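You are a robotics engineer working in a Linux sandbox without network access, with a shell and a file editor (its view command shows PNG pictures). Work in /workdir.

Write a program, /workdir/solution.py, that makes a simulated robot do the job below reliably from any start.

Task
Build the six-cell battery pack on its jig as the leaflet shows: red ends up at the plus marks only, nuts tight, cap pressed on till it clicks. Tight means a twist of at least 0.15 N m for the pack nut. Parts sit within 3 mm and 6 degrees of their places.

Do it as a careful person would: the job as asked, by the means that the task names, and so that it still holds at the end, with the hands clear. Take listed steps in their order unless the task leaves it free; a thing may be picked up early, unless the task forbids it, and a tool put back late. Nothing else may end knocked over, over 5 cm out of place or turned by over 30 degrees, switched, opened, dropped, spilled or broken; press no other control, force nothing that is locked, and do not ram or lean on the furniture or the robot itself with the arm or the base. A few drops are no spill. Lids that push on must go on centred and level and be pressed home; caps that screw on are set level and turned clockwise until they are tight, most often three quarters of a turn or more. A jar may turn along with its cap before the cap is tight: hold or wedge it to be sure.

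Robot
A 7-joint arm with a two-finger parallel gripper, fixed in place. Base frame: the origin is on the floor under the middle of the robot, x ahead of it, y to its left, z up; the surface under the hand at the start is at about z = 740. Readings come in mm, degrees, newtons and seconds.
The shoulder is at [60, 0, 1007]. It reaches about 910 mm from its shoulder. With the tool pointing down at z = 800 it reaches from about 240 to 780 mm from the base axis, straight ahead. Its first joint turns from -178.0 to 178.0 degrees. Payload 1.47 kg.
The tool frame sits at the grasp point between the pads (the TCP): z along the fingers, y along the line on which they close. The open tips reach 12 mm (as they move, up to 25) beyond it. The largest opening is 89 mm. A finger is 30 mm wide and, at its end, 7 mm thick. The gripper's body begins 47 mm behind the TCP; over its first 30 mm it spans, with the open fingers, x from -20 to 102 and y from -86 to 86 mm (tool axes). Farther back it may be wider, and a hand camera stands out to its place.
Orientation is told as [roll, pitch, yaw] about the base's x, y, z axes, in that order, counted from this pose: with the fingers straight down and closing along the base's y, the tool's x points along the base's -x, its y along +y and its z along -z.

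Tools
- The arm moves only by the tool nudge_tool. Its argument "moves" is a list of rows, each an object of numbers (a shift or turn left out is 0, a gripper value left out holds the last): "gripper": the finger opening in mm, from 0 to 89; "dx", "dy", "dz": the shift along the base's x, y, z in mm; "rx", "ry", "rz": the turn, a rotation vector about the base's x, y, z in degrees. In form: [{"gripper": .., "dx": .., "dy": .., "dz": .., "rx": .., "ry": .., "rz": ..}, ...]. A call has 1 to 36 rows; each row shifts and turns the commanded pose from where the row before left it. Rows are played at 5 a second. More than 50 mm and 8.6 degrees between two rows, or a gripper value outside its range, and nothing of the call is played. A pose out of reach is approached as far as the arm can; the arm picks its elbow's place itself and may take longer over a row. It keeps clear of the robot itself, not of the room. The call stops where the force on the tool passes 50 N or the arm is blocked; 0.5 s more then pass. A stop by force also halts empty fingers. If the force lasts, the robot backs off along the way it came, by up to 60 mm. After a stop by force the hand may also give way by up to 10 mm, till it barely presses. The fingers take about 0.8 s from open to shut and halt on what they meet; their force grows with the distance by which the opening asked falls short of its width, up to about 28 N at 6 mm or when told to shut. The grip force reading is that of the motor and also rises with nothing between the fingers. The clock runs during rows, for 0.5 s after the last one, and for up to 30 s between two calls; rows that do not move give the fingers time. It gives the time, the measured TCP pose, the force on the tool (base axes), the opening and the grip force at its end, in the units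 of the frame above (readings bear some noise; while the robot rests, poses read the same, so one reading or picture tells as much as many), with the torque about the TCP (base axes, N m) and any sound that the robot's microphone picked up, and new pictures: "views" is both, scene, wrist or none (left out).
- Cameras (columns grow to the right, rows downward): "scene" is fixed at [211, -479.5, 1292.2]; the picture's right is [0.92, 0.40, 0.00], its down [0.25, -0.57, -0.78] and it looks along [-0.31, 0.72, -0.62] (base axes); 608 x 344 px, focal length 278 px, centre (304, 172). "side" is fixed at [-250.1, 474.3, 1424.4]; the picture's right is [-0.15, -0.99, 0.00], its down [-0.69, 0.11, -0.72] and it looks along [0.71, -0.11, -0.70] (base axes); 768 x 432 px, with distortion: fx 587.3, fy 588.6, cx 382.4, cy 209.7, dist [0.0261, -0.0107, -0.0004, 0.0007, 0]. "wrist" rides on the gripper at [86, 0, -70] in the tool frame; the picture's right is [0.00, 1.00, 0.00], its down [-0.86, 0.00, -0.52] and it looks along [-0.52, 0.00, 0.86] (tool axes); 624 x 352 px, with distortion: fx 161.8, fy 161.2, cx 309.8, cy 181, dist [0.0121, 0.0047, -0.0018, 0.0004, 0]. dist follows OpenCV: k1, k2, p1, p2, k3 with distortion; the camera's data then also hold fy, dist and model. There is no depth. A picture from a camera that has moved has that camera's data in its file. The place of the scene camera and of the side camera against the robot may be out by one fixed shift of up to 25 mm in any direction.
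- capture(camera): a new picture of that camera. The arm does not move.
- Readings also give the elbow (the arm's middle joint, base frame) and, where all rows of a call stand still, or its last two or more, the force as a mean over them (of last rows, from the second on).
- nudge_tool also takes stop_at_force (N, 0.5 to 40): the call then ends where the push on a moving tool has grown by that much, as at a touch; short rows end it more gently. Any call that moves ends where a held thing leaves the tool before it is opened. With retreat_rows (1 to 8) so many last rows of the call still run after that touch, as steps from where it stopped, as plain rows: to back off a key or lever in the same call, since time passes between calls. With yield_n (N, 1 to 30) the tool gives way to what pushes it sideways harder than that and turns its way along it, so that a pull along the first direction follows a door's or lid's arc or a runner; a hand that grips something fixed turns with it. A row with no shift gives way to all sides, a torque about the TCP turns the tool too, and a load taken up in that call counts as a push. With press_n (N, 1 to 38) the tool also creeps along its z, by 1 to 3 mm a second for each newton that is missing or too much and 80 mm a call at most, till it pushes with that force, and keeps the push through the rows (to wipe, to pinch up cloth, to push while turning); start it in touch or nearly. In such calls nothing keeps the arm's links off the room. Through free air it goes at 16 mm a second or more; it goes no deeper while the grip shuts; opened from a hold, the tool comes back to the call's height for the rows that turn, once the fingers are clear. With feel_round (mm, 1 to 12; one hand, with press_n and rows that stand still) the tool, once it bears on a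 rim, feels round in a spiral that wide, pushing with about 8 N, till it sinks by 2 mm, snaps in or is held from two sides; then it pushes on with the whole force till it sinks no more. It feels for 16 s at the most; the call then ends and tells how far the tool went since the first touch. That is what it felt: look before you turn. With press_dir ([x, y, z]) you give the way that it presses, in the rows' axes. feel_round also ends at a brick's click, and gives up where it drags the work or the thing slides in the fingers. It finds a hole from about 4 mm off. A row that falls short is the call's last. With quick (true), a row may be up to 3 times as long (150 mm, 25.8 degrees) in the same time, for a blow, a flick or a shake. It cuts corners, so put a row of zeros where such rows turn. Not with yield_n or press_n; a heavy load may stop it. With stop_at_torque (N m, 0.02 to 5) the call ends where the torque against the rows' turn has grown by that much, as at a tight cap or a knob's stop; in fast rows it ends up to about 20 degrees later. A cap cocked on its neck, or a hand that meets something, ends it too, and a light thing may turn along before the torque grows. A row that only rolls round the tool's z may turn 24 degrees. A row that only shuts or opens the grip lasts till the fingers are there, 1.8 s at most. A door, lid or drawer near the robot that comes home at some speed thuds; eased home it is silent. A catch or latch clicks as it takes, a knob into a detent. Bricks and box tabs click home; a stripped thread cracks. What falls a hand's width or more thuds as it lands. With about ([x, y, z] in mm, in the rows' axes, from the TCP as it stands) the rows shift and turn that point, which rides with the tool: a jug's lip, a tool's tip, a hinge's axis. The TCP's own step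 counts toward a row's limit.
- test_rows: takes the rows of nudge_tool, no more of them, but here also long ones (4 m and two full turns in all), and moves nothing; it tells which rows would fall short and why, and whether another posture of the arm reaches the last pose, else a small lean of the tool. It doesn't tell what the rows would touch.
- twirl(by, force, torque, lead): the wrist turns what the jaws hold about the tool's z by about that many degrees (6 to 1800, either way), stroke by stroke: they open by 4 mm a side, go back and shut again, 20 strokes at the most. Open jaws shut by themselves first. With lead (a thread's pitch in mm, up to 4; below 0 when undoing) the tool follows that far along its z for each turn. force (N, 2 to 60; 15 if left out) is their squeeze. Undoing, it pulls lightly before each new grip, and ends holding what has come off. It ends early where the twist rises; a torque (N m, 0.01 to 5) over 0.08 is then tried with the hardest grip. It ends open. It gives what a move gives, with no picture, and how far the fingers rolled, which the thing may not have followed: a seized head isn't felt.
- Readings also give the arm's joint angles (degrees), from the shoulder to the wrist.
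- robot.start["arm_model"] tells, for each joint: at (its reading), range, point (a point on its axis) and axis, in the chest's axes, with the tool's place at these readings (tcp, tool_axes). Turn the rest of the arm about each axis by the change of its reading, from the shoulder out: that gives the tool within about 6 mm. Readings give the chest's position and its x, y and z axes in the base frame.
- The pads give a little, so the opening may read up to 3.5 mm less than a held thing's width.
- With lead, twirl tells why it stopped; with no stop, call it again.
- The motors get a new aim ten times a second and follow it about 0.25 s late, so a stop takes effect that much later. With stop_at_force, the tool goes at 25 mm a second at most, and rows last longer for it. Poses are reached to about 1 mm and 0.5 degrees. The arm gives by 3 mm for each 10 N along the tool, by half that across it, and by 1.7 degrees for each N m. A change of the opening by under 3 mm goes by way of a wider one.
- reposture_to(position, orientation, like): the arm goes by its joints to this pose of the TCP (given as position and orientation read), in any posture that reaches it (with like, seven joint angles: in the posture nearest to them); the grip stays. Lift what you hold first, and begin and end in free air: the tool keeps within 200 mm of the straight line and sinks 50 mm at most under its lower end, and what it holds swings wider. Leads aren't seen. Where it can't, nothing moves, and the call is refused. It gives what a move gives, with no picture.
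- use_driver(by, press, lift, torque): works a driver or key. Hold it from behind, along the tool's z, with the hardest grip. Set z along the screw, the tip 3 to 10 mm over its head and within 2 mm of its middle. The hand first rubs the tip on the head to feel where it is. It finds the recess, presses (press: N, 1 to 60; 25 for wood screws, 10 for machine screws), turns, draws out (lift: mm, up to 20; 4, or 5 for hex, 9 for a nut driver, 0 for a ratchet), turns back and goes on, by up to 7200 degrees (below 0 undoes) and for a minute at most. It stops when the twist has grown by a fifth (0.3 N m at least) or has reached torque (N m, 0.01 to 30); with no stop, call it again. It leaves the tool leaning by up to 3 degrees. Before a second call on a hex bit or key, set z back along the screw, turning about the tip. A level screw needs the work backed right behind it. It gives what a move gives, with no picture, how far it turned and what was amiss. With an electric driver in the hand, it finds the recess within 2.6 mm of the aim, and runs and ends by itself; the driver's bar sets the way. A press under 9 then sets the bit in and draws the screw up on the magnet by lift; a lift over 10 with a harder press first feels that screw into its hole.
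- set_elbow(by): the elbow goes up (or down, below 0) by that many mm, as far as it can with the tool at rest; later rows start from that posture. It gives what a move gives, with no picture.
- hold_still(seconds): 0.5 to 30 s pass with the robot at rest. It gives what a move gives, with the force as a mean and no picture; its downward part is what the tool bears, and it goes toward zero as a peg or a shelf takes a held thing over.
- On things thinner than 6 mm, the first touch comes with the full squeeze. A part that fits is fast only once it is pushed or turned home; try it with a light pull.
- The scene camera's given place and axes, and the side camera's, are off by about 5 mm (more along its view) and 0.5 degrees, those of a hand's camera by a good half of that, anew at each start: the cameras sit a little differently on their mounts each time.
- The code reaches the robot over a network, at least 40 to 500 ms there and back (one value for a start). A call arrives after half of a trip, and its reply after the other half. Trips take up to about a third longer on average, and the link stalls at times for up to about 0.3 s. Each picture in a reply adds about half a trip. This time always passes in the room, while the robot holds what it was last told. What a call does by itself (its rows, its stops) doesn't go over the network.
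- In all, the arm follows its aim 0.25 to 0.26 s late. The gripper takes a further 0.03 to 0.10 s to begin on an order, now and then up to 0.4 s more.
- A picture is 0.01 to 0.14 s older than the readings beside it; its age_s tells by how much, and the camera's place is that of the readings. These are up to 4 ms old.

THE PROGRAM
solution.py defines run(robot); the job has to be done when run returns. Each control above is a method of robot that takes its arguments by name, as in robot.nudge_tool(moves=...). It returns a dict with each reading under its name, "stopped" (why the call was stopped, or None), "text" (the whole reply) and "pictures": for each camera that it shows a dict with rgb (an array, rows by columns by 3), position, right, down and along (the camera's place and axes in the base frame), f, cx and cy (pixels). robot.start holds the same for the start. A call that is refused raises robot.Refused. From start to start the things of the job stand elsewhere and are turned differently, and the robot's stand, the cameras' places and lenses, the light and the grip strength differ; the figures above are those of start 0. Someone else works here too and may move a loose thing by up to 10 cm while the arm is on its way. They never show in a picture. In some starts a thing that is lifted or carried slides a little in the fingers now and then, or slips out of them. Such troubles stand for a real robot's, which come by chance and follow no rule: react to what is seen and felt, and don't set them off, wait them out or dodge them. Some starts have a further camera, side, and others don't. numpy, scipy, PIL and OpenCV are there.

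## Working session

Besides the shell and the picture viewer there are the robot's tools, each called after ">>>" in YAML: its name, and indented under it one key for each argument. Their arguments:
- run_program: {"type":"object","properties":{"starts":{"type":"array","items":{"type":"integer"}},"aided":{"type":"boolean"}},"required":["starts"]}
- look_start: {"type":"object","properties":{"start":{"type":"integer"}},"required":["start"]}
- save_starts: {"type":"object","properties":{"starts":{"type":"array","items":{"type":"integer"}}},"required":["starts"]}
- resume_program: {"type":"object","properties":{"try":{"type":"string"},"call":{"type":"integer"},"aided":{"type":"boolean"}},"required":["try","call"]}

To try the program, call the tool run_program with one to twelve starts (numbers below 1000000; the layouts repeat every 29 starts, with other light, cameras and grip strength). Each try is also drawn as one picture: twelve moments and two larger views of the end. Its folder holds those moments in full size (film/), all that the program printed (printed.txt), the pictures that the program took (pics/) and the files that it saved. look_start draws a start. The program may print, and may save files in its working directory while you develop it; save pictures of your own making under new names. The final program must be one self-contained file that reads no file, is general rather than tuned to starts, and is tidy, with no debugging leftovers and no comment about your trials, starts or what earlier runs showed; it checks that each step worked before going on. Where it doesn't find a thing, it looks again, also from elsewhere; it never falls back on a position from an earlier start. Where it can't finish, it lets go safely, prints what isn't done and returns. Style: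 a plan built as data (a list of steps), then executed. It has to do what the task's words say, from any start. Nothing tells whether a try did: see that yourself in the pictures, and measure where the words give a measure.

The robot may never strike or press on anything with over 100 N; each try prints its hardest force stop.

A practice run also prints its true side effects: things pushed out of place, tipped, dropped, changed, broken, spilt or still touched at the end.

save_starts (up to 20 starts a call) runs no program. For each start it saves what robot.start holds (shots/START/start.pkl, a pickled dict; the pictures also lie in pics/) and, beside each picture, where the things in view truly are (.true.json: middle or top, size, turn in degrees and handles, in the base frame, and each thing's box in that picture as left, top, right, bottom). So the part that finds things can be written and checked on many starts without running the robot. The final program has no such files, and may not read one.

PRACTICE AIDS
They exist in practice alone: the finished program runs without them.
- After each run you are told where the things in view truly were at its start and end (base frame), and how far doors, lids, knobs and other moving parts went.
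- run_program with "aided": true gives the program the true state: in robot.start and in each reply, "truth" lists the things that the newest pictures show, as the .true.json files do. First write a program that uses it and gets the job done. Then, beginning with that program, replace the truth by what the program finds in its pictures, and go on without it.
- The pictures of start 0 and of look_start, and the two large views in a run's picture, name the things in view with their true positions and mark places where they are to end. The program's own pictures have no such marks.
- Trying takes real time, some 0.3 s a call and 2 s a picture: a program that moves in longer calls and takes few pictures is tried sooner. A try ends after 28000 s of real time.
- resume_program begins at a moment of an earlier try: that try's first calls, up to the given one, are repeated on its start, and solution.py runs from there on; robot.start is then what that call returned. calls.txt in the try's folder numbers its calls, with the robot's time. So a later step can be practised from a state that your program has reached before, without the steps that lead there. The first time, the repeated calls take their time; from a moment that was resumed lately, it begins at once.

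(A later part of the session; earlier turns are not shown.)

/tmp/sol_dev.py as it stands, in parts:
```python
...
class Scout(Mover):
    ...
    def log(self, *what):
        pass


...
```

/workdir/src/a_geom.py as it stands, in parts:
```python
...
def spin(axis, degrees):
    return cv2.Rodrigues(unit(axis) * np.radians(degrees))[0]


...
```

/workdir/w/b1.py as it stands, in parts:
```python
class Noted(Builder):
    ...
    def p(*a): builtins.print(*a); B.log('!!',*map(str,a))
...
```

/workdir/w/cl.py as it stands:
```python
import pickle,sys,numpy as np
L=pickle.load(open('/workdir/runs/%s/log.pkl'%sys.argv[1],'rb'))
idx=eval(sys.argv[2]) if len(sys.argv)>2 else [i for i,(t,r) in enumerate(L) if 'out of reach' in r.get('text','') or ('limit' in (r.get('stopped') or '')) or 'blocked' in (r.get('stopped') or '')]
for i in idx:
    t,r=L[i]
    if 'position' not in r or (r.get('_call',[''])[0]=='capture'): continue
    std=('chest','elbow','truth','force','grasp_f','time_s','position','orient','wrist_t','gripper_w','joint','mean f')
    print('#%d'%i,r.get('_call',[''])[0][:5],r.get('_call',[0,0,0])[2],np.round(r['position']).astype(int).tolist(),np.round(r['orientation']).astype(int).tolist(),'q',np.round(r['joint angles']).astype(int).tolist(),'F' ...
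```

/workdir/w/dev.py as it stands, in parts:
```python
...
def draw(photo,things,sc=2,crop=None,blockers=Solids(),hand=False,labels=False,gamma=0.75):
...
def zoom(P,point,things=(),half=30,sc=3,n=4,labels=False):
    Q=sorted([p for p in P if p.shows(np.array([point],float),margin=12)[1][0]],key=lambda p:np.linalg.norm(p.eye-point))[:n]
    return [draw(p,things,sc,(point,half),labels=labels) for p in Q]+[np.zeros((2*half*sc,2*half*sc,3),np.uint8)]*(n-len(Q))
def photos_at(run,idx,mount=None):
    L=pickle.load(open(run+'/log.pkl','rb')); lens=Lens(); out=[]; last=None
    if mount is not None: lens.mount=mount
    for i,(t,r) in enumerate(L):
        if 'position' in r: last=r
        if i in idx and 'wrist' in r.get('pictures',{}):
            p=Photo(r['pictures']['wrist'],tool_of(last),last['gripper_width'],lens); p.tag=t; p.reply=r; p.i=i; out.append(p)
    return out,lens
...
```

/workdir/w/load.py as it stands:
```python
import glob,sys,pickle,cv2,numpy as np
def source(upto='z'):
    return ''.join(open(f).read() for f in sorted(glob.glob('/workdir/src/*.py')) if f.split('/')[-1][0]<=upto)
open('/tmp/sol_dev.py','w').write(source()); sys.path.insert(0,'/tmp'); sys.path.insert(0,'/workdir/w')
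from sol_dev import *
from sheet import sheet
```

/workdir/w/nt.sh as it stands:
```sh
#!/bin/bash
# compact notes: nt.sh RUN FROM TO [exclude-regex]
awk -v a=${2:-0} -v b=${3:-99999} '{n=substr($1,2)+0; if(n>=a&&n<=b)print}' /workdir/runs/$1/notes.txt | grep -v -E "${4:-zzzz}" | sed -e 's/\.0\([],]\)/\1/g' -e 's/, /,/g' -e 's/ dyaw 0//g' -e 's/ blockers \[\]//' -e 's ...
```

```bash
cd /workdir; w/nt.sh 026_start10 240 400 "examine|standoff|gripped"; echo; w/nt.sh 026_start11 100 260 "standoff|gripped|track"
```

```text
#241 t531 hold 0.83>0.37 d [-0.4,-0.2,-0.2] r [-0.1,0.2,-0] w 8.0 truth d[-0.2 -0.1  1. ] tilt 0/0
#241 t531 track [0.2,0.17,0] 3.42
#245 t538 lower err [0.5,0.1,1.6] F [0.4,0.8,0.6]
#248 t542 sits 0.81 off 1.4 lean 0.4 d[ 0.1 -1.2 -0.7] tilt 0/0
#248 t542 === put on the first nut
#256 t563 move cost 2.2 grasp 0.5 open 42 tilt 0>0 goal [425,-79,829]
#266 t582 hold 0.30>0.21 d [-0,-0,-0] r [-0,0,0] w 23.6 truth d[-0.8 -0.1 -1.1] tilt 0/1
#266 t582 track [-1.01,-0.87,0] 19.74
#270 t590 lower err [0.9,1.6,-1.4] F [1.2,0.7,0]
#271 t590 track [-0.31,-0.29,0] 17.5
#271 t590 on post [-0.91,1.73,-1.35]
#274 t594 sits 0.74 off 1.1 lean 0.0 d[-0.4 -0.9 -0.1] tilt 0/0
#274 t594 === run the first nut down
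#279 t661 twirl 1060.0 None z 855.1 [[373,-232,746],[425,-78,834]]
#282 t717 twirl 586.0 the twist at the wrist rose to the torque asked for z 854.7 [[373,-232,746],[425,-78,832]]
#283 t719 === put on the second nut
#291 t738 move cost 7.3 grasp 2.2 open 42 tilt 5>0 goal [424,-244,829]
#301 t764 hold 0.37>0.33 d [-0,0,-0] r [-0,0,0] w 23.9 truth d[-0.3  0.1  0.4] tilt 0/5
#301 t764 track [0.67,1.93,0] 12.11
#305 t771 lower err [0.8,-0.5,0.4] F [1.6,0.9,0.4]
#306 t771 track [-0.22,-0.48,0] 12.43
#306 t771 on post [0.21,-0.23,0.41]
#309 t775 sits 0.70 off 0.8 lean 0.0 d[-0.6 -0.8 -0.1] tilt 0/0
#309 t775 === tighten the second nut
#314 t844 twirl 1050.0 None z 854.9 [[425,-242,834],[425,-78,832]]
#317 t901 twirl 595.0 the twist at the wrist rose to the torque asked for z 854.8 [[425,-241,832],[425,-77,832]]
#323 t912 sits 0.72 off 1.2 lean 1.5 d[-0.7 -0.8  0.2] tilt 2/0
#323 t912 === tighten the first nut
#328 t934 twirl 2.0 the twist at the wrist rose to the torque asked for z 856.0 [[425,-242,832],[425,-78,832]]
#334 t945 sits 0.75 off 1.2 lean 1.1 d[-0.4 -0.7  0.3] tilt 1/0
#334 t945 === make sure that the second nut is still tight
#339 t967 twirl 2.0 the twist at the wrist rose to the torque asked for z 854.1 [[425,-242,832],[425,-78,832]]
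#345 t978 sits 0.70 off 0.7 lean 1.7 d[-0.7 -0.4 -0.1] tilt 2/0
#345 t978 === press on the cap
#357 t1007 opening -0.09 0.08
#357 t1007 move cost 8.6 grasp 3.2 open 32 tilt 0>0 goal [424,-160,828]
#367 t1030 hold 0.69>0.60 d [-0,0,0] r [0,-0,0] w 13.9 truth d[ 0.2 -0.6  0.2] dyaw -180 tilt 0/1
#367 t1030 track [-0.12,-0.1,0] 23.32
#371 t1037 lower err [0.1,0.4,1.8] F [0.6,-0.3,0.8]
#372 t1039 press 14 F [-3.27,0.55,12.38] z 858.8 heard snap
#375 t1044 sits 0.85 off 0.8 lean 0.1 d[-1.1 -0.7 -0.2] dyaw -180 tilt 0/0
#375 t1044 === take the hand clear
#376 t1046 !! The pack is built.
#376 t1046 cpu 94.16

#100 t256 sits 0.75 off 0.2 lean 0.3 d[0.5 0.5 0.5] dyaw -0 tilt 0/0
#107 t276 pack [0.09 0.24 0.01] yaw -0.33 tilt 0.00 [0.57,0.07,0.55,0.09,0.55,0.07]
#107 t276 === put in cell 1 with its red end up
#112 t287 examine cell at [323,117,775]: 0.71/0.82 [324,117,775] d[ 0.9 -0.3  0. ] tilt 0/0
#112 t287 move cost 2.6 grasp 0.9 open 39 tilt 12>12 goal [426,1,787]
#121 t310 hold 0.48>0.22 d [-0,0,-0] r [-0,0,0] w 20.6 truth d[0.2 0.5 0.6] tilt 0/0
#125 t319 lower err [0.1,0.1,0.9] F [0.4,0.3,0.4]
#128 t323 sits 0.64 off 0.8 lean 0.0 d[ 0.5 -0.2 -0.5] tilt 0/0
#128 t323 === put in cell 2 with its red end up
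#134 t336 examine cell at [429,176,780]: 0.71/0.86 [429,176,780] d[0.5 0.7 0.2] tilt 0/0
#134 t336 move cost 6.6 grasp 4.5 open 39 tilt 0>0 goal [426,-48,787]
#144 t369 hold 0.71>0.59 d [-0,0,-0] r [-0,0,0] w 20.8 truth d[ 0.9 -0.2  0.1] tilt 0/0
#148 t378 lower err [0.6,0.6,0.8] F [-0.8,0.3,0.5]
#151 t382 sits 0.73 off 0.3 lean 0.0 d[ 0.7  0.1 -0.5] tilt 0/0
#151 t382 === put in cell 3 with its red end up
#156 t394 examine cell at [478,192,780]: 0.74/0.85 [478,192,780] d[ 0.6 -0.2  0. ] tilt 0/0
#156 t394 move cost 5.0 grasp 1.5 open 39 tilt 0>0 goal [426,-96,787]
#161 t414 !! the fingers met something on the way to the cell.
#167 t427 examine cell at [478,192,780]: 0.78/0.87 [477,192,780] d[ 0.4 -0.  -0.1] tilt 0/0
#167 t427 move cost 5.0 grasp 1.5 open 39 tilt 0>0 goal [426,-96,787]
#172 t448 !! the fingers met something on the way to the cell.
#178 t461 examine cell at [477,192,780]: 0.76/0.88 [478,192,780] d[0.7 0.  0.1] tilt 0/0
#178 t461 move cost 4.9 grasp 1.5 open 39 tilt 0>0 goal [426,-96,787]
#183 t482 !! the fingers met something on the way to the cell.
#189 t495 examine cell at [478,192,780]: 0.78/0.89 [478,192,780] d[ 0.6 -0.   0. ] tilt 0/0
#189 t495 move cost 5.0 grasp 1.5 open 39 tilt 0>0 goal [426,-96,787]
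#194 t515 !! the fingers met something on the way to the cell.
#200 t528 examine cell at [478,192,780]: 0.78/0.89 [478,192,780] d[0.7 0.2 0.3] tilt 0/0
#200 t528 move cost 4.9 grasp 1.5 open 39 tilt 0>0 goal [426,-96,787]
#205 t547 !! the fingers met something on the way to the cell.
#211 t560 examine cell at [478,192,780]: 0.77/0.86 [477,192,780] d[ 0.4 -0.1  0.1] tilt 0/0
#211 t560 move cost 5.0 grasp 1.5 open 39 tilt 0>0 goal [426,-96,787]
#216 t579 !! the fingers met something on the way to the cell.
#222 t592 examine cell at [477,192,780]: 0.77/0.88 [478,192,780] d[ 0.6 -0.2  0.2] tilt 0/0
#222 t592 move cost 5.0 grasp 1.9 open 39 tilt 12>12 goal [426,-96,787]
#232 t621 hold 0.38>0.42 d [0.2,-0,-1] r [-0,-0,-0] w 20.9 truth d[ 0.6 -0.1  0.7] tilt 0/0
#236 t630 lower err [0.1,-1,1.3] F [-0.4,-0.2,0.3]
#239 t634 sits 0.66 off 0.3 lean 0.1 d[-0.2  0.5 -0.5] tilt 0/0
#239 t634 === put in cell 1 with its red end down
#243 t644 examine cell at [445,126,781]: 0.74/0.99 [446,126,781] d[0.5 0.1 0.9] tilt 180/180
#243 t644 move cost 5.7 grasp 1.5 open 39 tilt 0>0 goal [426,-24,787]
#253 t674 hold 0.26>0.14 d [-0,0,-0] r [-0,0,0] w 20.7 truth d[-0.4 -0.3  0.3] tilt 180/180
#257 t682 lower err [-0.2,-0.7,0.3] F [0,0.8,-0.4]
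#260 t687 sits 0.31 off 0.3 lean 0.0 d[ 0.4 -0.1  0.5] tilt 180/180
```

```bash
cd /workdir; w/nt.sh 026_start9 0 170 "standoff|gripped|track"
```

```text
#0 t0 === find the jig and the parts
#29 t45 === put the holder in the jig
#33 t84 examine cell at [370,160,781]: 0.68/1.01 [370,160,781] d[1.4 0.5 1.1] tilt 180/180
#39 t95 examine holder at [544,-29,784]: 0.73/0.67 [545,-29,784] d[0.9 0.  0.7] dyaw -0 tilt 0/0
#39 t95 marks [nan,nan,nan,nan,nan,nan] [-0.07,-0.06,-0.05,-0.05,-0.04,-0.03]
#42 t106 marks [nan,nan,0.52,-0.01,0.51,-0.03] [-0.07,-0.06,-0.05,-0.05,-0.04,-0.03]
#42 t106 move cost 12.8 grasp 7.0 open 39 tilt 0>0 goal [426,-60,748]
#50 t124 !! a move ended early: stopped in row 7: the held thing left the tool
#55 t134 examine holder at [546,-28,785]: 
#69 t174 examine holder at [600,-26,769]: 0.58/0.52 [599,-26,770] d[ 0.3  0.1 -0. ] dyaw -0 tilt 68/69
#74 t186 examine cell at [462,88,781]: 0.75/0.97 [462,88,781] d[1.  0.1 0.9] tilt 180/180
#80 t199 examine holder at [599,-26,770]: 0.59/0.54 [599,-26,770] d[0.3 0.2 0.2] dyaw -0 tilt 68/69
#80 t199 marks [nan,nan,nan,nan,nan,nan] [0.02,0.04,0.03,0.03,0.02,0.02]
#83 t210 marks [nan,nan,nan,nan,nan,nan] [0.02,0.04,0.04,0.03,0.03,0.03]
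#86 t218 marks [nan,nan,nan,nan,nan,nan] [0.02,0.03,0.04,0.03,0.02,0.02]
#86 t218 move none
#86 t218 move cost 30.7 grasp 9.9 open 28 tilt 10>78 goal [566,-260,740]
#96 t242 hold 0.11>0.02 d [0.1,-0.1,-0.1] r [-0.1,-0,-0] w 10.2 truth FALSE
#99 t248 lower err [1.2,-3.9,28.5] F [-0.2,-1.3,-0.8]
#99 t248 !! the holder met something where it was to be set down.
#101 t250 hold 0.16>0.08 d [0.4,-0.2,0.2] r [0.1,-0.1,-0.3] w 10.2 truth FALSE
#103 t254 hold 0.10>0.02 d [0.1,-0.1,-0.1] r [-0.2,-0.1,-0] w 10.2 truth FALSE
#105 t257 lower err [1.1,1.9,29.8] F [-0.7,-0.6,-2]
#105 t257 !! Freeing the hand: the holder met something where it was to be set down.
#107 t259 hold 0.14>0.07 d [-0,0,-0] r [-0,0,-0] w 10.2 truth FALSE
#108 t263 !! Freeing the hand: a move ended early: stopped in row 5: the arm was blocked (hand on something outside)
#117 t282 examine holder at [567,-260,817]: 0.49/0.43 [547,-244,785] FALSE
#122 t295 examine holder at [547,-244,785]: 0.33/0.58 [547,-245,786] FALSE
#129 t314 examine holder at [547,-245,786]: 0.55/0.58 [526,-229,755] d[1.1 0.1 0.3] dyaw -0 tilt 90/90
#140 t350 examine holder at [526,-229,754]: 0.55/0.52 [526,-229,755] d[ 1.1 -0.   0. ] dyaw -0 tilt 90/90
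#140 t350 marks [0.57,0.02,0.57,0,0.58,-0] [nan,nan,nan,nan,nan,nan]
#140 t350 move none
#140 t350 move cost 24.2 grasp 11.3 open 19 tilt 50>40 goal [546,-220,740]
#150 t378 hold 0.25>0.08 d [0.2,0.1,0] r [-0,0.1,-0.2] w 9.9 truth FALSE
#154 t384 lower err [0.1,-0.5,0.6] F [0,-0.3,0.7]
#161 t398 examine holder at [546,-220,785]: 0.79/0.58 [564,-206,784] d[ 1.3 -0.4  0.9] dyaw 180 tilt 0/0
#161 t398 marks [-0.03,-0.04,-0.07,-0.06,-0.09,-0.1] [nan,nan,nan,nan,nan,nan]
#163 t403 marks [-0.03,-0.04,-0.06,-0.06,-0.07,-0.07] [nan,nan,nan,nan,nan,nan]
#165 t411 marks [-0.03,-0.04,-0.06,-0.06,-0.07,-0.07] [0,0.61,0.01,0.61,0.01,0.61]
#165 t411 move cost 6.1 grasp 1.9 open 48 tilt 12>12 goal [426,-60,748]
```

```bash
cd /workdir; for s in 1 2 4 6 8 10 11; do echo "start $s: $(grep -E 'twirl' runs/026_start$s/notes.txt | awk '{printf "%s ", $4}') | board $(grep -A12 'contact board$' runs/026_start$s/notes.txt | grep lower | cut -d' ' -f3-7 | tr '\n' ' ')"; done; cd w; python3 - <<'E'
import pickle
for s in (10,8):
    L=pickle.load(open('../runs/026_start%d/log.pkl'%s,'rb'))
    last={}
    for i,(t,r) in enumerate(L):
        for th in r.get('truth',[]) if r else []:
            if th['name'] in('contact board','cell spacer','cell holder'):
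                k=(tuple(th['centre']),th['tilt'],th['yaw'],tuple(th['size']))
                if last.get(th['name'])!=k: print(s,i,th['name'],k); last[th['name']]=k
E
```

```text
start 1: 1060.0 650.0 1060.0 1080.0 134.0 523.0 11.0  | board lower err [0.6, 0.3, 7.6] lower err [0.3, -0.7, -0.4] 
start 2: 1090.0 620.0 1080.0 1080.0 130.0 395.0 400.0  | board lower err [-0.4, 0.4, 2.1] 
start 4: 1050.0 660.0 1050.0 1080.0 140.0 385.0 2.0  | board lower err [-0.3, 0.7, 0.6] 
start 6: 1050.0 660.0 1060.0 1080.0 134.0 385.0 11.0  | board lower err [-0.4, 0.0, 0.8] 
start 8: 1080.0 630.0 1060.0 1080.0 134.0 395.0 11.0  | board lower err [0.6, 0.0, 13.6] lower err [1.1, -1.6, 0.4] 
start 10: 1060.0 586.0 1050.0 595.0 2.0 2.0  | board lower err [0.5, 0.1, 1.6] 
start 11: 1100.0 610.0 1100.0 900.0 285.0 383.0 2.0  | board lower err [0.7, -0.5, 13.7] lower err [2.2, -0.3, 6.6] lower err [2.7, -1.7, 6.6] 
10 0 cell holder ((531.0, -146.0, 783.0), 0, -93.0, (186.0, 30.0, 87.0))
10 0 cell spacer ((303.0, -157.0, 760.0), 0, -98.0, (186.0, 30.0, 10.0))
10 0 contact board ((210.0, -101.0, 752.0), 13, 82.0, (186.0, 30.0, 17.0))
10 59 cell holder ((530.0, -146.0, 784.0), 0, -93.0, (186.0, 30.0, 87.0))
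10 60 cell holder ((531.0, -146.0, 809.0), 0, -93.0, (186.0, 30.0, 87.0))
10 61 cell holder ((530.0, -146.0, 888.0), 0, -93.0, (186.0, 30.0, 87.0))
10 62 cell holder ((424.0, -159.0, 828.0), 0, -90.0, (186.0, 30.0, 87.0))
10 64 cell holder ((424.0, -160.0, 829.0), 0, -90.0, (186.0, 30.0, 87.0))
10 65 cell holder ((425.0, -160.0, 814.0), 0, -90.0, (186.0, 30.0, 87.0))
10 66 cell holder ((425.0, -160.0, 808.0), 0, -90.0, (186.0, 30.0, 87.0))
10 67 cell holder ((425.0, -160.0, 792.0), 0, -90.0, (186.0, 30.0, 87.0))
10 68 cell holder ((425.0, -160.0, 791.0), 0, -90.0, (186.0, 30.0, 87.0))
10 214 cell spacer ((304.0, -157.0, 760.0), 0, -97.0, (186.0, 30.0, 10.0))
10 215 cell spacer ((303.0, -156.0, 787.0), 0, -97.0, (186.0, 30.0, 10.0))
10 216 cell spacer ((305.0, -156.0, 865.0), 0, -97.0, (186.0, 30.0, 10.0))
10 217 cell spacer ((425.0, -162.0, 865.0), 1, -90.0, (186.0, 30.0, 10.0))
10 219 cell spacer ((425.0, -161.0, 865.0), 0, -90.0, (186.0, 30.0, 10.0))
10 220 cell spacer ((424.0, -161.0, 852.0), 0, -90.0, (186.0, 30.0, 10.0))
10 221 cell spacer ((424.0, -160.0, 844.0), 0, -90.0, (186.0, 30.0, 10.0))
10 222 cell spacer ((426.0, -160.0, 827.0), 1, -90.0, (186.0, 30.0, 10.0))
10 223 cell spacer ((425.0, -161.0, 815.0), 0, -90.0, (186.0, 30.0, 10.0))
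10 237 contact board ((210.0, -101.0, 752.0), 12, 82.0, (186.0, 30.0, 17.0))
10 238 contact board ((209.0, -101.0, 777.0), 12, 82.0, (186.0, 30.0, 17.0))
10 239 contact board ((234.0, -119.0, 868.0), 12, 82.0, (186.0, 30.0, 17.0))
10 240 contact board ((425.0, -161.0, 868.0), 0, -90.0, (186.0, 30.0, 17.0))
10 242 contact board ((425.0, -161.0, 868.0), 1, -90.0, (186.0, 30.0, 17.0))
10 243 contact board ((425.0, -161.0, 855.0), 1, -90.0, (186.0, 30.0, 17.0))
10 244 contact board ((425.0, -160.0, 848.0), 0, -90.0, (186.0, 30.0, 17.0))
10 245 contact board ((425.0, -161.0, 831.0), 0, -90.0, (186.0, 30.0, 17.0))
10 279 cell spacer ((425.0, -160.0, 815.0), 0, -90.0, (186.0, 30.0, 10.0))
10 279 contact board ((425.0, -160.0, 831.0), 1, -90.0, (186.0, 30.0, 17.0))
10 282 contact board ((425.0, -160.0, 831.0), 0, -89.0, (186.0, 30.0, 17.0))
10 305 cell holder ((425.0, -160.0, 792.0), 0, -90.0, (186.0, 30.0, 87.0))
10 305 cell spacer ((425.0, -161.0, 815.0), 0, -90.0, (186.0, 30.0, 10.0))
10 305 contact board ((425.0, -160.0, 831.0), 0, -90.0, (186.0, 30.0, 17.0))
10 307 cell holder ((425.0, -160.0, 791.0), 0, -90.0, (186.0, 30.0, 87.0))
10 314 cell spacer ((425.0, -160.0, 815.0), 0, -90.0, (186.0, 30.0, 10.0))
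10 314 contact board ((425.0, -159.0, 831.0), 0, -89.0, (186.0, 30.0, 17.0))
10 317 cell holder ((425.0, -159.0, 791.0), 0, -90.0, (186.0, 30.0, 87.0))
10 317 contact board ((425.0, -159.0, 831.0), 0, -90.0, (186.0, 30.0, 17.0))
10 328 cell holder ((425.0, -160.0, 791.0), 0, -90.0, (186.0, 30.0, 87.0))
10 328 contact board ((425.0, -160.0, 831.0), 0, -89.0, (186.0, 30.0, 17.0))
10 339 contact board ((425.0, -160.0, 831.0), 0, -90.0, (186.0, 30.0, 17.0))
10 372 contact board ((425.0, -159.0, 831.0), 0, -90.0, (186.0, 30.0, 17.0))
8 0 cell holder ((498.0, 592.0, 783.0), 0, 134.0, (186.0, 30.0, 87.0))
8 0 cell spacer ((313.0, 381.0, 760.0), 0, -44.0, (186.0, 30.0, 10.0))
8 0 contact board ((241.0, 353.0, 760.0), 4, 143.0, (186.0, 30.0, 17.0))
8 66 cell holder ((498.0, 592.0, 809.0), 0, 134.0, (186.0, 30.0, 87.0))
8 67 cell holder ((498.0, 592.0, 887.0), 0, 134.0, (186.0, 30.0, 87.0))
8 68 cell holder ((313.0, 649.0, 807.0), 1, 151.0, (186.0, 30.0, 87.0))
8 70 cell holder ((313.0, 650.0, 808.0), 0, 150.0, (186.0, 30.0, 87.0))
8 71 cell holder ((314.0, 650.0, 795.0), 0, 150.0, (186.0, 30.0, 87.0))
8 72 cell holder ((314.0, 651.0, 785.0), 1, 149.0, (186.0, 30.0, 87.0))
8 73 cell holder ((314.0, 652.0, 784.0), 1, 150.0, (186.0, 30.0, 87.0))
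8 74 cell holder ((314.0, 652.0, 783.0), 0, 150.0, (186.0, 30.0, 87.0))
8 86 cell holder ((314.0, 651.0, 783.0), 0, 150.0, (186.0, 30.0, 87.0))
8 87 cell holder ((313.0, 652.0, 809.0), 0, 150.0, (186.0, 30.0, 87.0))
8 88 cell holder ((313.0, 652.0, 889.0), 0, 150.0, (186.0, 30.0, 87.0))
8 89 cell holder ((413.0, 471.0, 828.0), 0, -45.0, (186.0, 30.0, 87.0))
8 91 cell holder ((414.0, 470.0, 827.0), 0, -45.0, (186.0, 30.0, 87.0))
8 92 cell holder ((414.0, 470.0, 816.0), 0, -45.0, (186.0, 30.0, 87.0))
8 93 cell holder ((413.0, 469.0, 805.0), 0, -45.0, (186.0, 30.0, 87.0))
8 94 cell holder ((414.0, 470.0, 792.0), 0, -45.0, (186.0, 30.0, 87.0))
8 95 cell holder ((414.0, 470.0, 791.0), 0, -45.0, (186.0, 30.0, 87.0))
8 123 cell holder ((414.0, 471.0, 791.0), 0, -45.0, (186.0, 30.0, 87.0))
8 145 cell holder ((413.0, 471.0, 791.0), 0, -45.0, (186.0, 30.0, 87.0))
8 168 cell holder ((414.0, 471.0, 791.0), 0, -45.0, (186.0, 30.0, 87.0))
8 211 cell holder ((413.0, 470.0, 791.0), 0, -45.0, (186.0, 30.0, 87.0))
8 246 cell spacer ((312.0, 381.0, 760.0), 0, -43.0, (186.0, 30.0, 10.0))
8 247 cell spacer ((313.0, 381.0, 787.0), 0, -43.0, (186.0, 30.0, 10.0))
8 248 cell spacer ((313.0, 381.0, 865.0), 0, -43.0, (186.0, 30.0, 10.0))
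8 249 cell spacer ((412.0, 471.0, 865.0), 0, -44.0, (186.0, 30.0, 10.0))
8 251 cell spacer ((413.0, 471.0, 865.0), 0, -44.0, (186.0, 30.0, 10.0))
8 252 cell spacer ((412.0, 471.0, 852.0), 0, -45.0, (186.0, 30.0, 10.0))
8 253 cell spacer ((412.0, 471.0, 843.0), 0, -45.0, (186.0, 30.0, 10.0))
8 254 cell spacer ((412.0, 470.0, 828.0), 0, -45.0, (186.0, 30.0, 10.0))
8 255 cell spacer ((413.0, 470.0, 822.0), 4, -45.0, (186.0, 30.0, 10.0))
8 256 cell spacer ((413.0, 470.0, 821.0), 4, -45.0, (186.0, 30.0, 10.0))
8 257 cell holder ((413.0, 471.0, 791.0), 0, -45.0, (186.0, 30.0, 87.0))
8 257 cell spacer ((413.0, 471.0, 815.0), 0, -45.0, (186.0, 30.0, 10.0))
8 271 contact board ((241.0, 353.0, 786.0), 4, 143.0, (186.0, 30.0, 17.0))
8 272 contact board ((241.0, 353.0, 868.0), 4, 143.0, (186.0, 30.0, 17.0))
8 273 contact board ((412.0, 471.0, 867.0), 1, -45.0, (186.0, 30.0, 17.0))
8 276 contact board ((413.0, 472.0, 855.0), 1, -45.0, (186.0, 30.0, 17.0))
8 277 contact board ((412.0, 471.0, 847.0), 1, -45.0, (186.0, 30.0, 17.0))
8 278 contact board ((413.0, 471.0, 843.0), 1, -45.0, (186.0, 30.0, 17.0))
8 279 cell holder ((414.0, 470.0, 791.0), 0, -45.0, (186.0, 30.0, 87.0))
8 279 cell spacer ((414.0, 469.0, 815.0), 0, -45.0, (186.0, 30.0, 10.0))
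8 279 contact board ((414.0, 469.0, 831.0), 0, -45.0, (186.0, 30.0, 17.0))
8 280 contact board ((413.0, 470.0, 830.0), 0, -45.0, (186.0, 30.0, 17.0))
8 281 contact board ((414.0, 469.0, 830.0), 0, -45.0, (186.0, 30.0, 17.0))
8 303 contact board ((414.0, 470.0, 830.0), 0, -45.0, (186.0, 30.0, 17.0))
8 312 cell holder ((413.0, 470.0, 791.0), 0, -45.0, (186.0, 30.0, 87.0))
8 312 cell spacer ((413.0, 470.0, 815.0), 0, -45.0, (186.0, 30.0, 10.0))
8 315 cell holder ((414.0, 470.0, 791.0), 0, -45.0, (186.0, 30.0, 87.0))
8 315 cell spacer ((414.0, 470.0, 815.0), 0, -45.0, (186.0, 30.0, 10.0))
8 347 cell spacer ((413.0, 470.0, 815.0), 0, -45.0, (186.0, 30.0, 10.0))
8 347 contact board ((413.0, 470.0, 830.0), 0, -45.0, (186.0, 30.0, 17.0))
8 350 cell holder ((413.0, 470.0, 791.0), 0, -45.0, (186.0, 30.0, 87.0))
8 350 contact board ((414.0, 470.0, 831.0), 0, -45.0, (186.0, 30.0, 17.0))
8 353 cell holder ((414.0, 470.0, 791.0), 0, -45.0, (186.0, 30.0, 87.0))
8 353 cell spacer ((414.0, 470.0, 815.0), 0, -45.0, (186.0, 30.0, 10.0))
8 364 contact board ((414.0, 470.0, 830.0), 0, -45.0, (186.0, 30.0, 17.0))
8 406 contact board ((414.0, 471.0, 830.0), 0, -45.0, (186.0, 30.0, 17.0))
8 407 contact board ((414.0, 470.0, 830.0), 0, -45.0, (186.0, 30.0, 17.0))
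```

View /workdir/runs/026_start10/film.png

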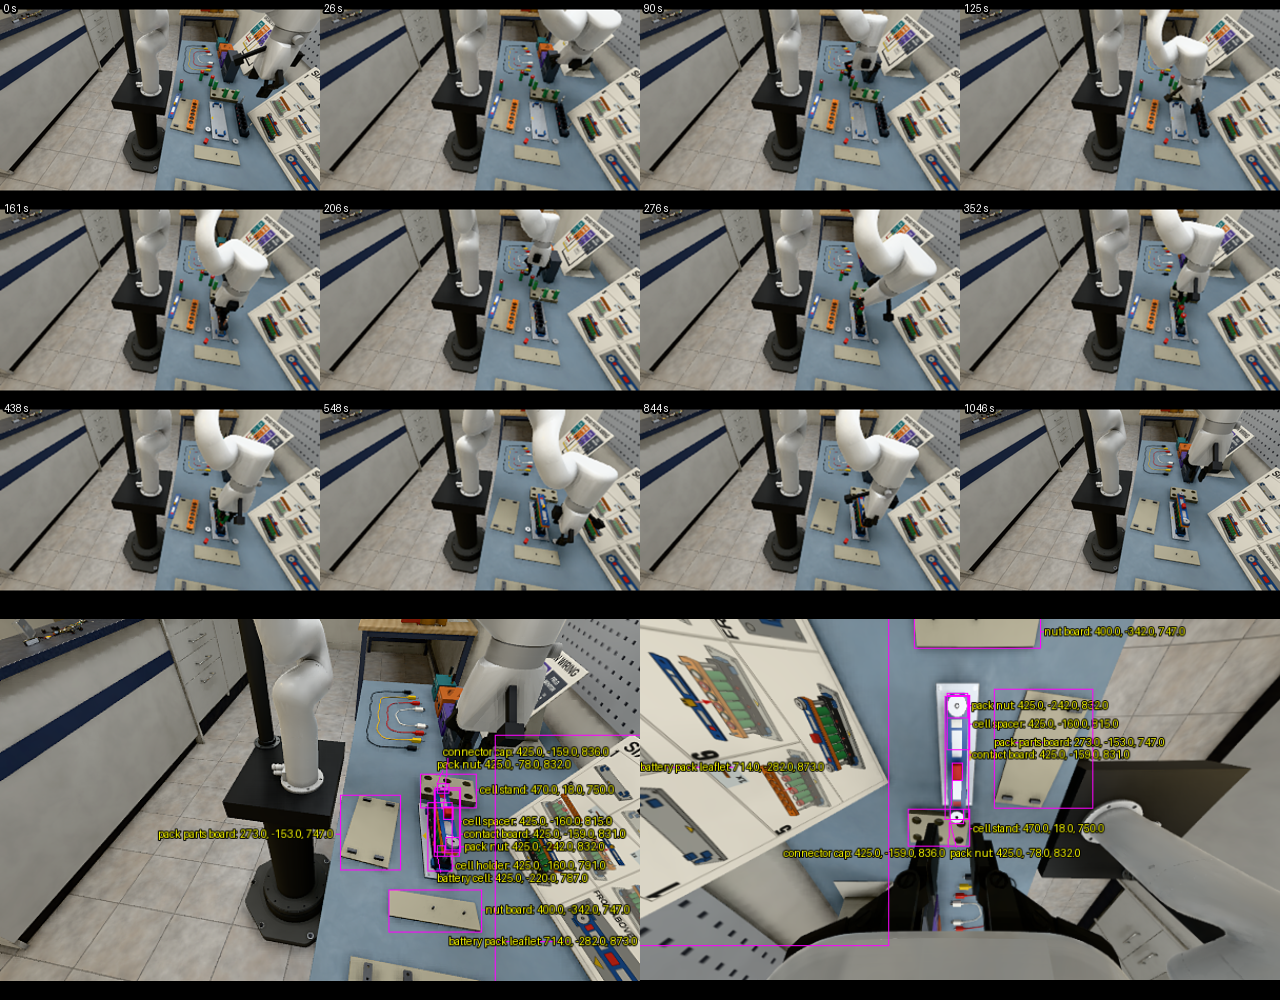

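```bash
cd /workdir/w; python3 - <<'E'
from dev import *
for s in (10,6,11,8,4):
    L=pickle.load(open('../runs/026_start%d/log.pkl'%s,'rb'))
    cells={}
    for i,(t,r) in enumerate(L):
        for th in r.get('truth',[]) if r else []:
            if th['name']=='cell holder': H=th
            if th['name']=='battery cell' and 786<=th['centre'][2]<=789 and i>200:
                d=np.array(th['centre'])-H['centre']; x=d@(spin(Z,H['yaw'])@X)
                if abs(x)<70 and np.linalg.norm(d)<70: cells[int(round((x+60)/24))]=(th['tilt'],th['centre'][2],th['size'][2])
    print(s,sorted(cells.items()),H)
print([t for t in L[-5][1].get('truth',[]) if t['name']=='contact board'])
E
grep -h "pack \[" ../runs/026_start*/notes.txt; cd ..; w/nt.sh 026_start2 330 360 "examine|standoff|gripped"
```

```text
10 [(0, (0, 787.0, 70.0)), (1, (180, 787.0, 70.0)), (2, (0, 787.0, 70.0)), (3, (180, 787.0, 70.0)), (4, (0, 787.0, 70.0)), (5, (180, 787.0, 70.0))] {'name': 'cell holder', 'centre': [425.0, -160.0, 791.0], 'size': [186.0, 30.0, 87.0], 'yaw': -90.0, 'tilt': 0, 'foot_top_z': [748.0, 835.0]}
6 [(0, (0, 787.0, 70.0)), (1, (180, 787.0, 70.0)), (2, (0, 787.0, 70.0)), (3, (180, 787.0, 70.0)), (4, (0, 787.0, 70.0)), (5, (180, 787.0, 70.0))] {'name': 'cell holder', 'centre': [475.0, -160.0, 791.0], 'size': [186.0, 30.0, 87.0], 'yaw': -90.0, 'tilt': 0, 'foot_top_z': [748.0, 835.0]}
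11 [(0, (0, 787.0, 70.0)), (1, (180, 787.0, 70.0)), (2, (0, 787.0, 70.0)), (3, (180, 787.0, 70.0)), (4, (0, 787.0, 70.0)), (5, (180, 787.0, 70.0))] {'name': 'cell holder', 'centre': [425.0, -59.0, 791.0], 'size': [186.0, 30.0, 87.0], 'yaw': -90.0, 'tilt': 0, 'foot_top_z': [748.0, 835.0]}
8 [(0, (0, 787.0, 70.0)), (1, (180, 787.0, 70.0)), (2, (0, 787.0, 70.0)), (3, (180, 787.0, 70.0)), (4, (0, 787.0, 70.0)), (5, (180, 787.0, 70.0))] {'name': 'cell holder', 'centre': [414.0, 470.0, 791.0], 'size': [186.0, 30.0, 87.0], 'yaw': -45.0, 'tilt': 0, 'foot_top_z': [748.0, 835.0]}
4 [(0, (0, 787.0, 70.0)), (1, (180, 787.0, 70.0)), (2, (0, 787.0, 70.0)), (3, (180, 787.0, 70.0)), (4, (0, 787.0, 70.0)), (5, (180, 787.0, 70.0))] {'name': 'cell holder', 'centre': [342.0, 400.0, 791.0], 'size': [186.0, 30.0, 87.0], 'yaw': -45.0, 'tilt': 0, 'foot_top_z': [748.0, 835.0]}
[{'name': 'contact board', 'centre': [343.0, 400.0, 830.0], 'size': [186.0, 30.0, 17.0], 'yaw': -45.0, 'tilt': 0, 'foot_top_z': [822.0, 839.0]}]
#65 t170 pack [-0.68  0.39  0.02] yaw -0.07 tilt 0.00 [0.56, 0.08, 0.54, 0.06, 0.55, 0.04]
#76 t184 pack [0.07 0.16 0.01] yaw -0.06 tilt 0.00 [0.58, 0.09, 0.56, 0.09, 0.58, 0.06]
#107 t276 pack [0.09 0.24 0.01] yaw -0.33 tilt 0.00 [0.57, 0.07, 0.55, 0.09, 0.55, 0.07]
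#71 t174 pack [-0.35 -0.01  0.  ] yaw -0.11 tilt 0.00 [0.59, 0.08, 0.55, 0.09, 0.58, 0.07]
#63 t134 pack [-0.6  -0.18 -0.01] yaw -0.03 tilt 0.00 [0.61, 0.05, 0.59, 0.07, 0.59, 0.02]
#95 t227 pack [-0.35 -0.34  0.01] yaw -0.01 tilt 0.00 [0.57, 0.1, 0.56, 0.12, 0.57, 0.1]
#104 t248 pack [0.08 0.42 0.01] yaw 0.17 tilt 0.00 [0.59, 0.08, 0.57, 0.09, 0.6, 0.07]
#188 t458 pack [0.25 0.29 0.01] yaw -0.17 tilt 0.00 [0.57, 0.03, 0.54, 0.05, 0.56, 0.03]
#332 t923 sits 0.73 off 0.9 lean 0.8 d[ 0.2 -0.6 -0.1] tilt 1/0
#332 t923 === make sure that the second nut is still tight
#337 t970 twirl 400.0 None z 854.6 [[426,458,831],[542,341,831]]
#341 t977 resists stopped in row 16: the torque grew by the amount asked
#348 t988 sits 0.69 off 0.7 lean 2.0 d[ 0.4 -0.2 -0.4] tilt 2/0
#348 t988 === press on the cap
#358 t1011 opening -0.08 0.08
#358 t1011 move cost 13.0 grasp 4.9 open 32 tilt 12>12 goal [485,400,828]
```

```bash
cd /workdir/w; python3 - <<'E'
from dev import *
import glob
for run in sorted(glob.glob('../runs/026*'))+['../runs/025_start3','../runs/025_start7','../runs/025_start14','../runs/023_start19','../runs/023_start26']:
    L=pickle.load(open(run+'/log.pkl','rb'))
    out=[]
    for i,(t,r) in enumerate(L):
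        for th in r.get('truth',[]) if r else []:
            if th['name']=='contact board' and 820<th['foot_top_z'][0]<825:
                k=tuple(int(v) for v in th['foot_top_z'])
                if not out or out[-1][1]!=k: out.append((i,k))
    print(run,out)
P,lens=photos_at('../runs/026_start10',range(318,356))
print([p.i for p in P])
Q,_=photos_at('../runs/026_start6',range(335,380))
a=zoom(P,np.array([425,-160,822.]),half=130,sc=2,n=3); b=zoom(Q,np.array([475,-160,822.]),half=130,sc=2,n=3)
cv2.imwrite('o1.png',np.vstack([np.hstack(a),np.hstack(b)]))
E
```

```text
../runs/026_start1 [(239, (822, 853)), (240, (822, 839)), (311, (822, 840)), (314, (821, 840)), (325, (822, 839)), (367, (821, 839)), (368, (822, 839))]
../runs/026_start10 [(245, (823, 840))]
../runs/026_start11 [(387, (822, 839)), (460, (821, 840)), (471, (822, 839))]
../runs/026_start2 [(237, (823, 840)), (273, (822, 839)), (312, (822, 840)), (315, (821, 840)), (326, (822, 839))]
../runs/026_start4 [(230, (822, 839)), (300, (822, 840)), (303, (821, 840)), (314, (822, 839))]
../runs/026_start6 [(268, (822, 839)), (336, (822, 840)), (339, (821, 840)), (350, (822, 839))]
../runs/026_start8 [(279, (822, 839)), (350, (822, 840)), (353, (821, 840)), (364, (822, 839))]
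../runs/026_start9 []
../runs/025_start3 [(245, (823, 840)), (269, (822, 839)), (385, (822, 840)), (399, (822, 839)), (443, (821, 839)), (444, (822, 839))]
../runs/025_start7 [(257, (823, 840)), (280, (822, 840)), (289, (822, 839)), (327, (821, 840)), (338, (822, 839))]
../runs/025_start14 [(261, (822, 840)), (262, (822, 839)), (333, (821, 840)), (344, (822, 839)), (387, (821, 839)), (388, (822, 839))]
../runs/023_start19 [(255, (822, 840)), (257, (822, 839)), (282, (822, 840)), (283, (822, 841)), (284, (822, 839)), (365, (822, 840)), (368, (821, 840)), (379, (822, 839)), (420, (821, 839)), (421, (822, 839))]
../runs/023_start26 [(282, (823, 840)), (307, (822, 840)), (308, (822, 839)), (350, (822, 840)), (353, (821, 840)), (364, (822, 839)), (405, (821, 840)), (406, (822, 839))]
[321, 323, 332, 334, 343, 345, 347, 349, 351, 354]
```

View /workdir/w/o1.png

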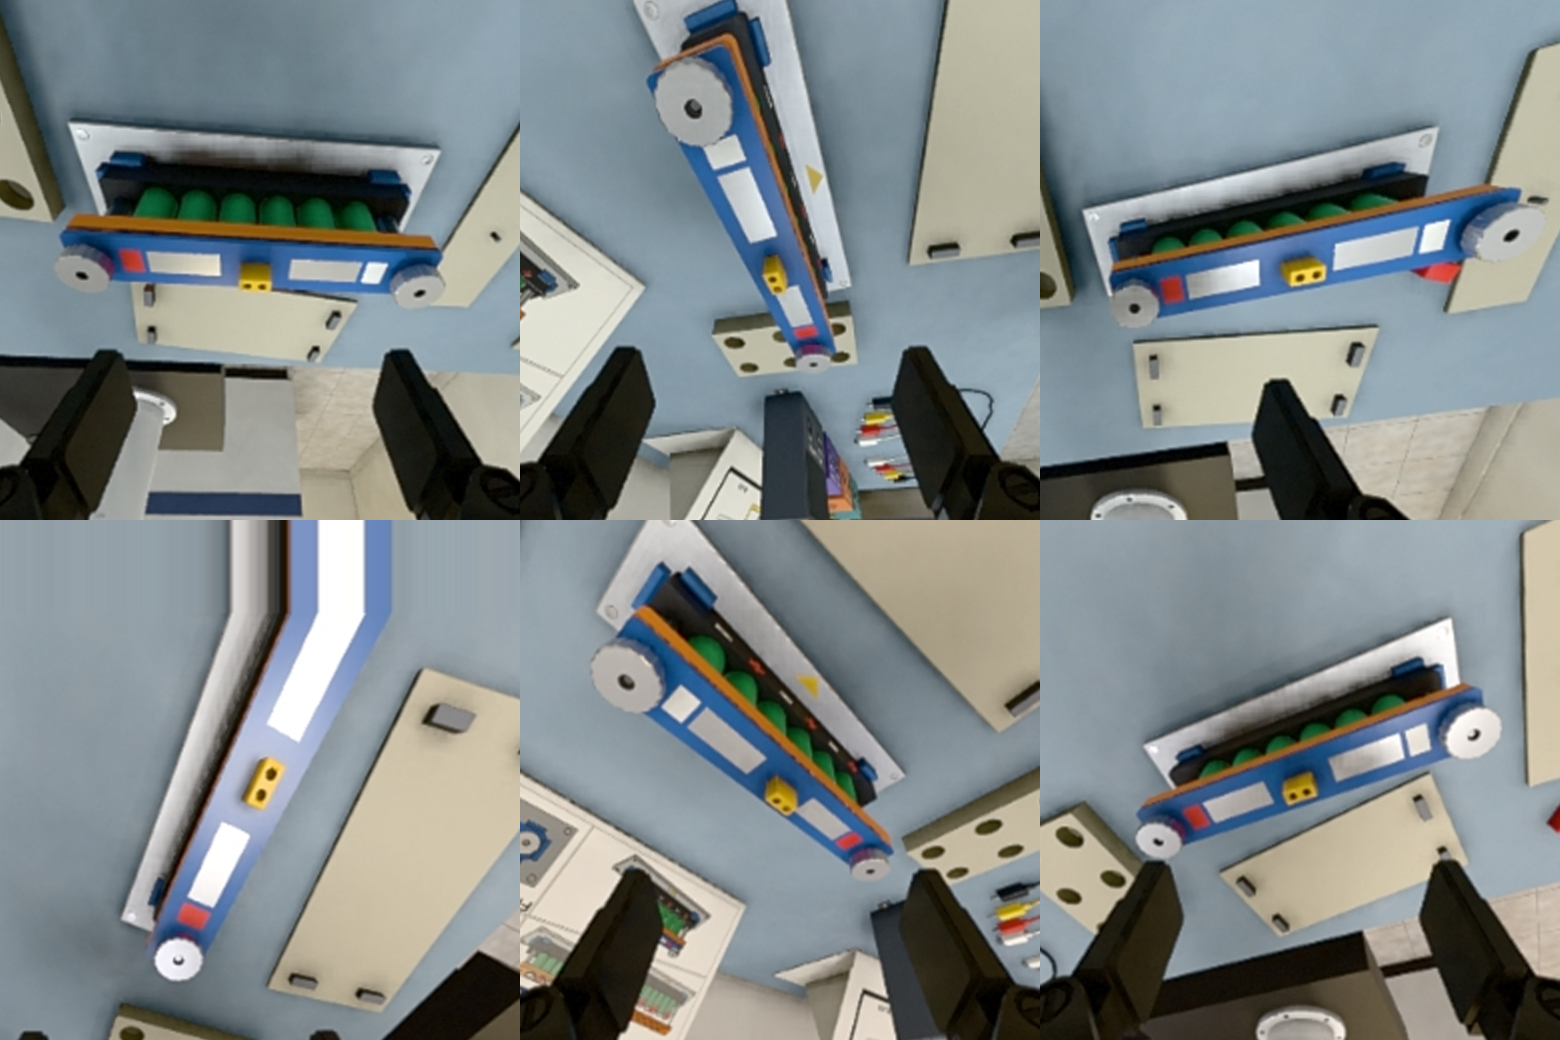

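```bash
cd /workdir; python3 w/cl.py 026_start11 "range(157,163)"; w/nt.sh 026_start11 325 392 "standoff|gripped"; cd w; python3 - <<'E'
from dev import *
P,lens=photos_at('../runs/026_start11',range(150,168))
print([p.i for p in P])
cv2.imwrite('o1.png',np.vstack([np.hstack([draw(p,[],1) for p in P[:2]]),np.hstack([draw(p,[],1) for p in P[2:4]])]))
E
```

```text
#157 nudge 3 [479, 184, 916] [0, -15, 93] q [-78, 12, 98, 130, 3, 48, 106] F [0, 0, 0] w89 
#158 nudge 25 [478, 191, 855] [0, 0, -137] q [-51, 35, 81, 126, -43, 57, 13] F [-1, 0, -1] w39 
#160 nudge 6 [478, 191, 830] [0, 0, -137] q [-47, 37, 76, 126, -45, 54, 14] F [1, 0, 0] w39 
#161 nudge 4 [478, 192, 824] [0, 0, -138] q [-47, 37, 75, 127, -46, 53, 15] F [-1, 0, 0] w39 stopped in row 4: the force on the tool changed by as much as was asked; the commanded pose now lies on the row's line, as far along as the tool got
#162 nudge 5 [478, 191, 864] [0, 0, -138] q [-52, 34, 83, 125, -41, 57, 12] F [0, 0, 0] w39 
#326 t844 lower err [1.4,-0.2,25.8] F [0.2,-1.1,0.8]
#328 t850 lower err [1.4,-0.4,18.7] F [-1.4,0.3,0.7]
#330 t864 lower err [2.4,-1.8,14] F [-0.1,1.1,0]
#332 t884 lower err [-1.5,0.4,8.9] F [1,-0.5,-0.2]
#339 t898 sits 0.68 off 1.2 lean 1.3 d[ 0.5  0.  -0. ] dyaw 180 tilt 1/0
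#339 t898 === put on the contact board
#343 t908 examine board at [231,-22,763]: 0.79/1.48 [231,-22,763] d[1.2 0.2 0.6] tilt 5/5
#343 t908 move cost 19.2 grasp 2.9 open 26 tilt 17>12 goal [426,-60,822]
#353 t937 hold 0.81>0.68 d [0.4,0.5,0.1] r [0.1,-0.1,0.2] w 8.0 truth d[0.  0.3 0.2] dyaw -1 tilt 0/0
#353 t937 track [-0.22,-0.31,0] 2.2
#357 t945 lower err [0.7,-0.5,13.7] F [0.2,0.1,0.5]
#359 t951 lower err [2.2,-0.3,6.6] F [-0.6,0.7,0.5]
#361 t960 lower err [2.7,-1.7,6.6] F [-0.2,0.4,-0.1]
#368 t974 sits 0.66 off 6.6 lean 4.6 d[0.6 0.7 0. ] dyaw 1 tilt 4/5
#368 t974 !! the board doesn't sit in its place.
#373 t985 examine board at [426,-60,830]: 0.67/1.31 [429,-61,837] d[0.6 0.7 0.6] dyaw 1 tilt 5/5
#373 t985 move cost 6.7 grasp 2.5 open 26 tilt 5>0 goal [426,-60,822]
#382 t1005 hold 0.81>0.72 d [-0.1,-0.4,-0.2] r [-0,-0.3,-0.2] w 8.0 truth d[-0.1  0.2  0.6] dyaw -0 tilt 1/0
#382 t1005 track [0,0,0] 1.0
#386 t1013 lower err [1.7,-0.3,6] F [-0.4,-0.8,0.5]
#388 t1021 lower err [0.1,2.1,0] F [-0.8,0.6,1.2]
#391 t1025 sits 0.77 off 1.4 lean 0.3 d[0.9 0.9 0.3] dyaw -0 tilt 0/0
#391 t1025 === put on the first nut
[151, 153, 156, 159, 164, 167]
```

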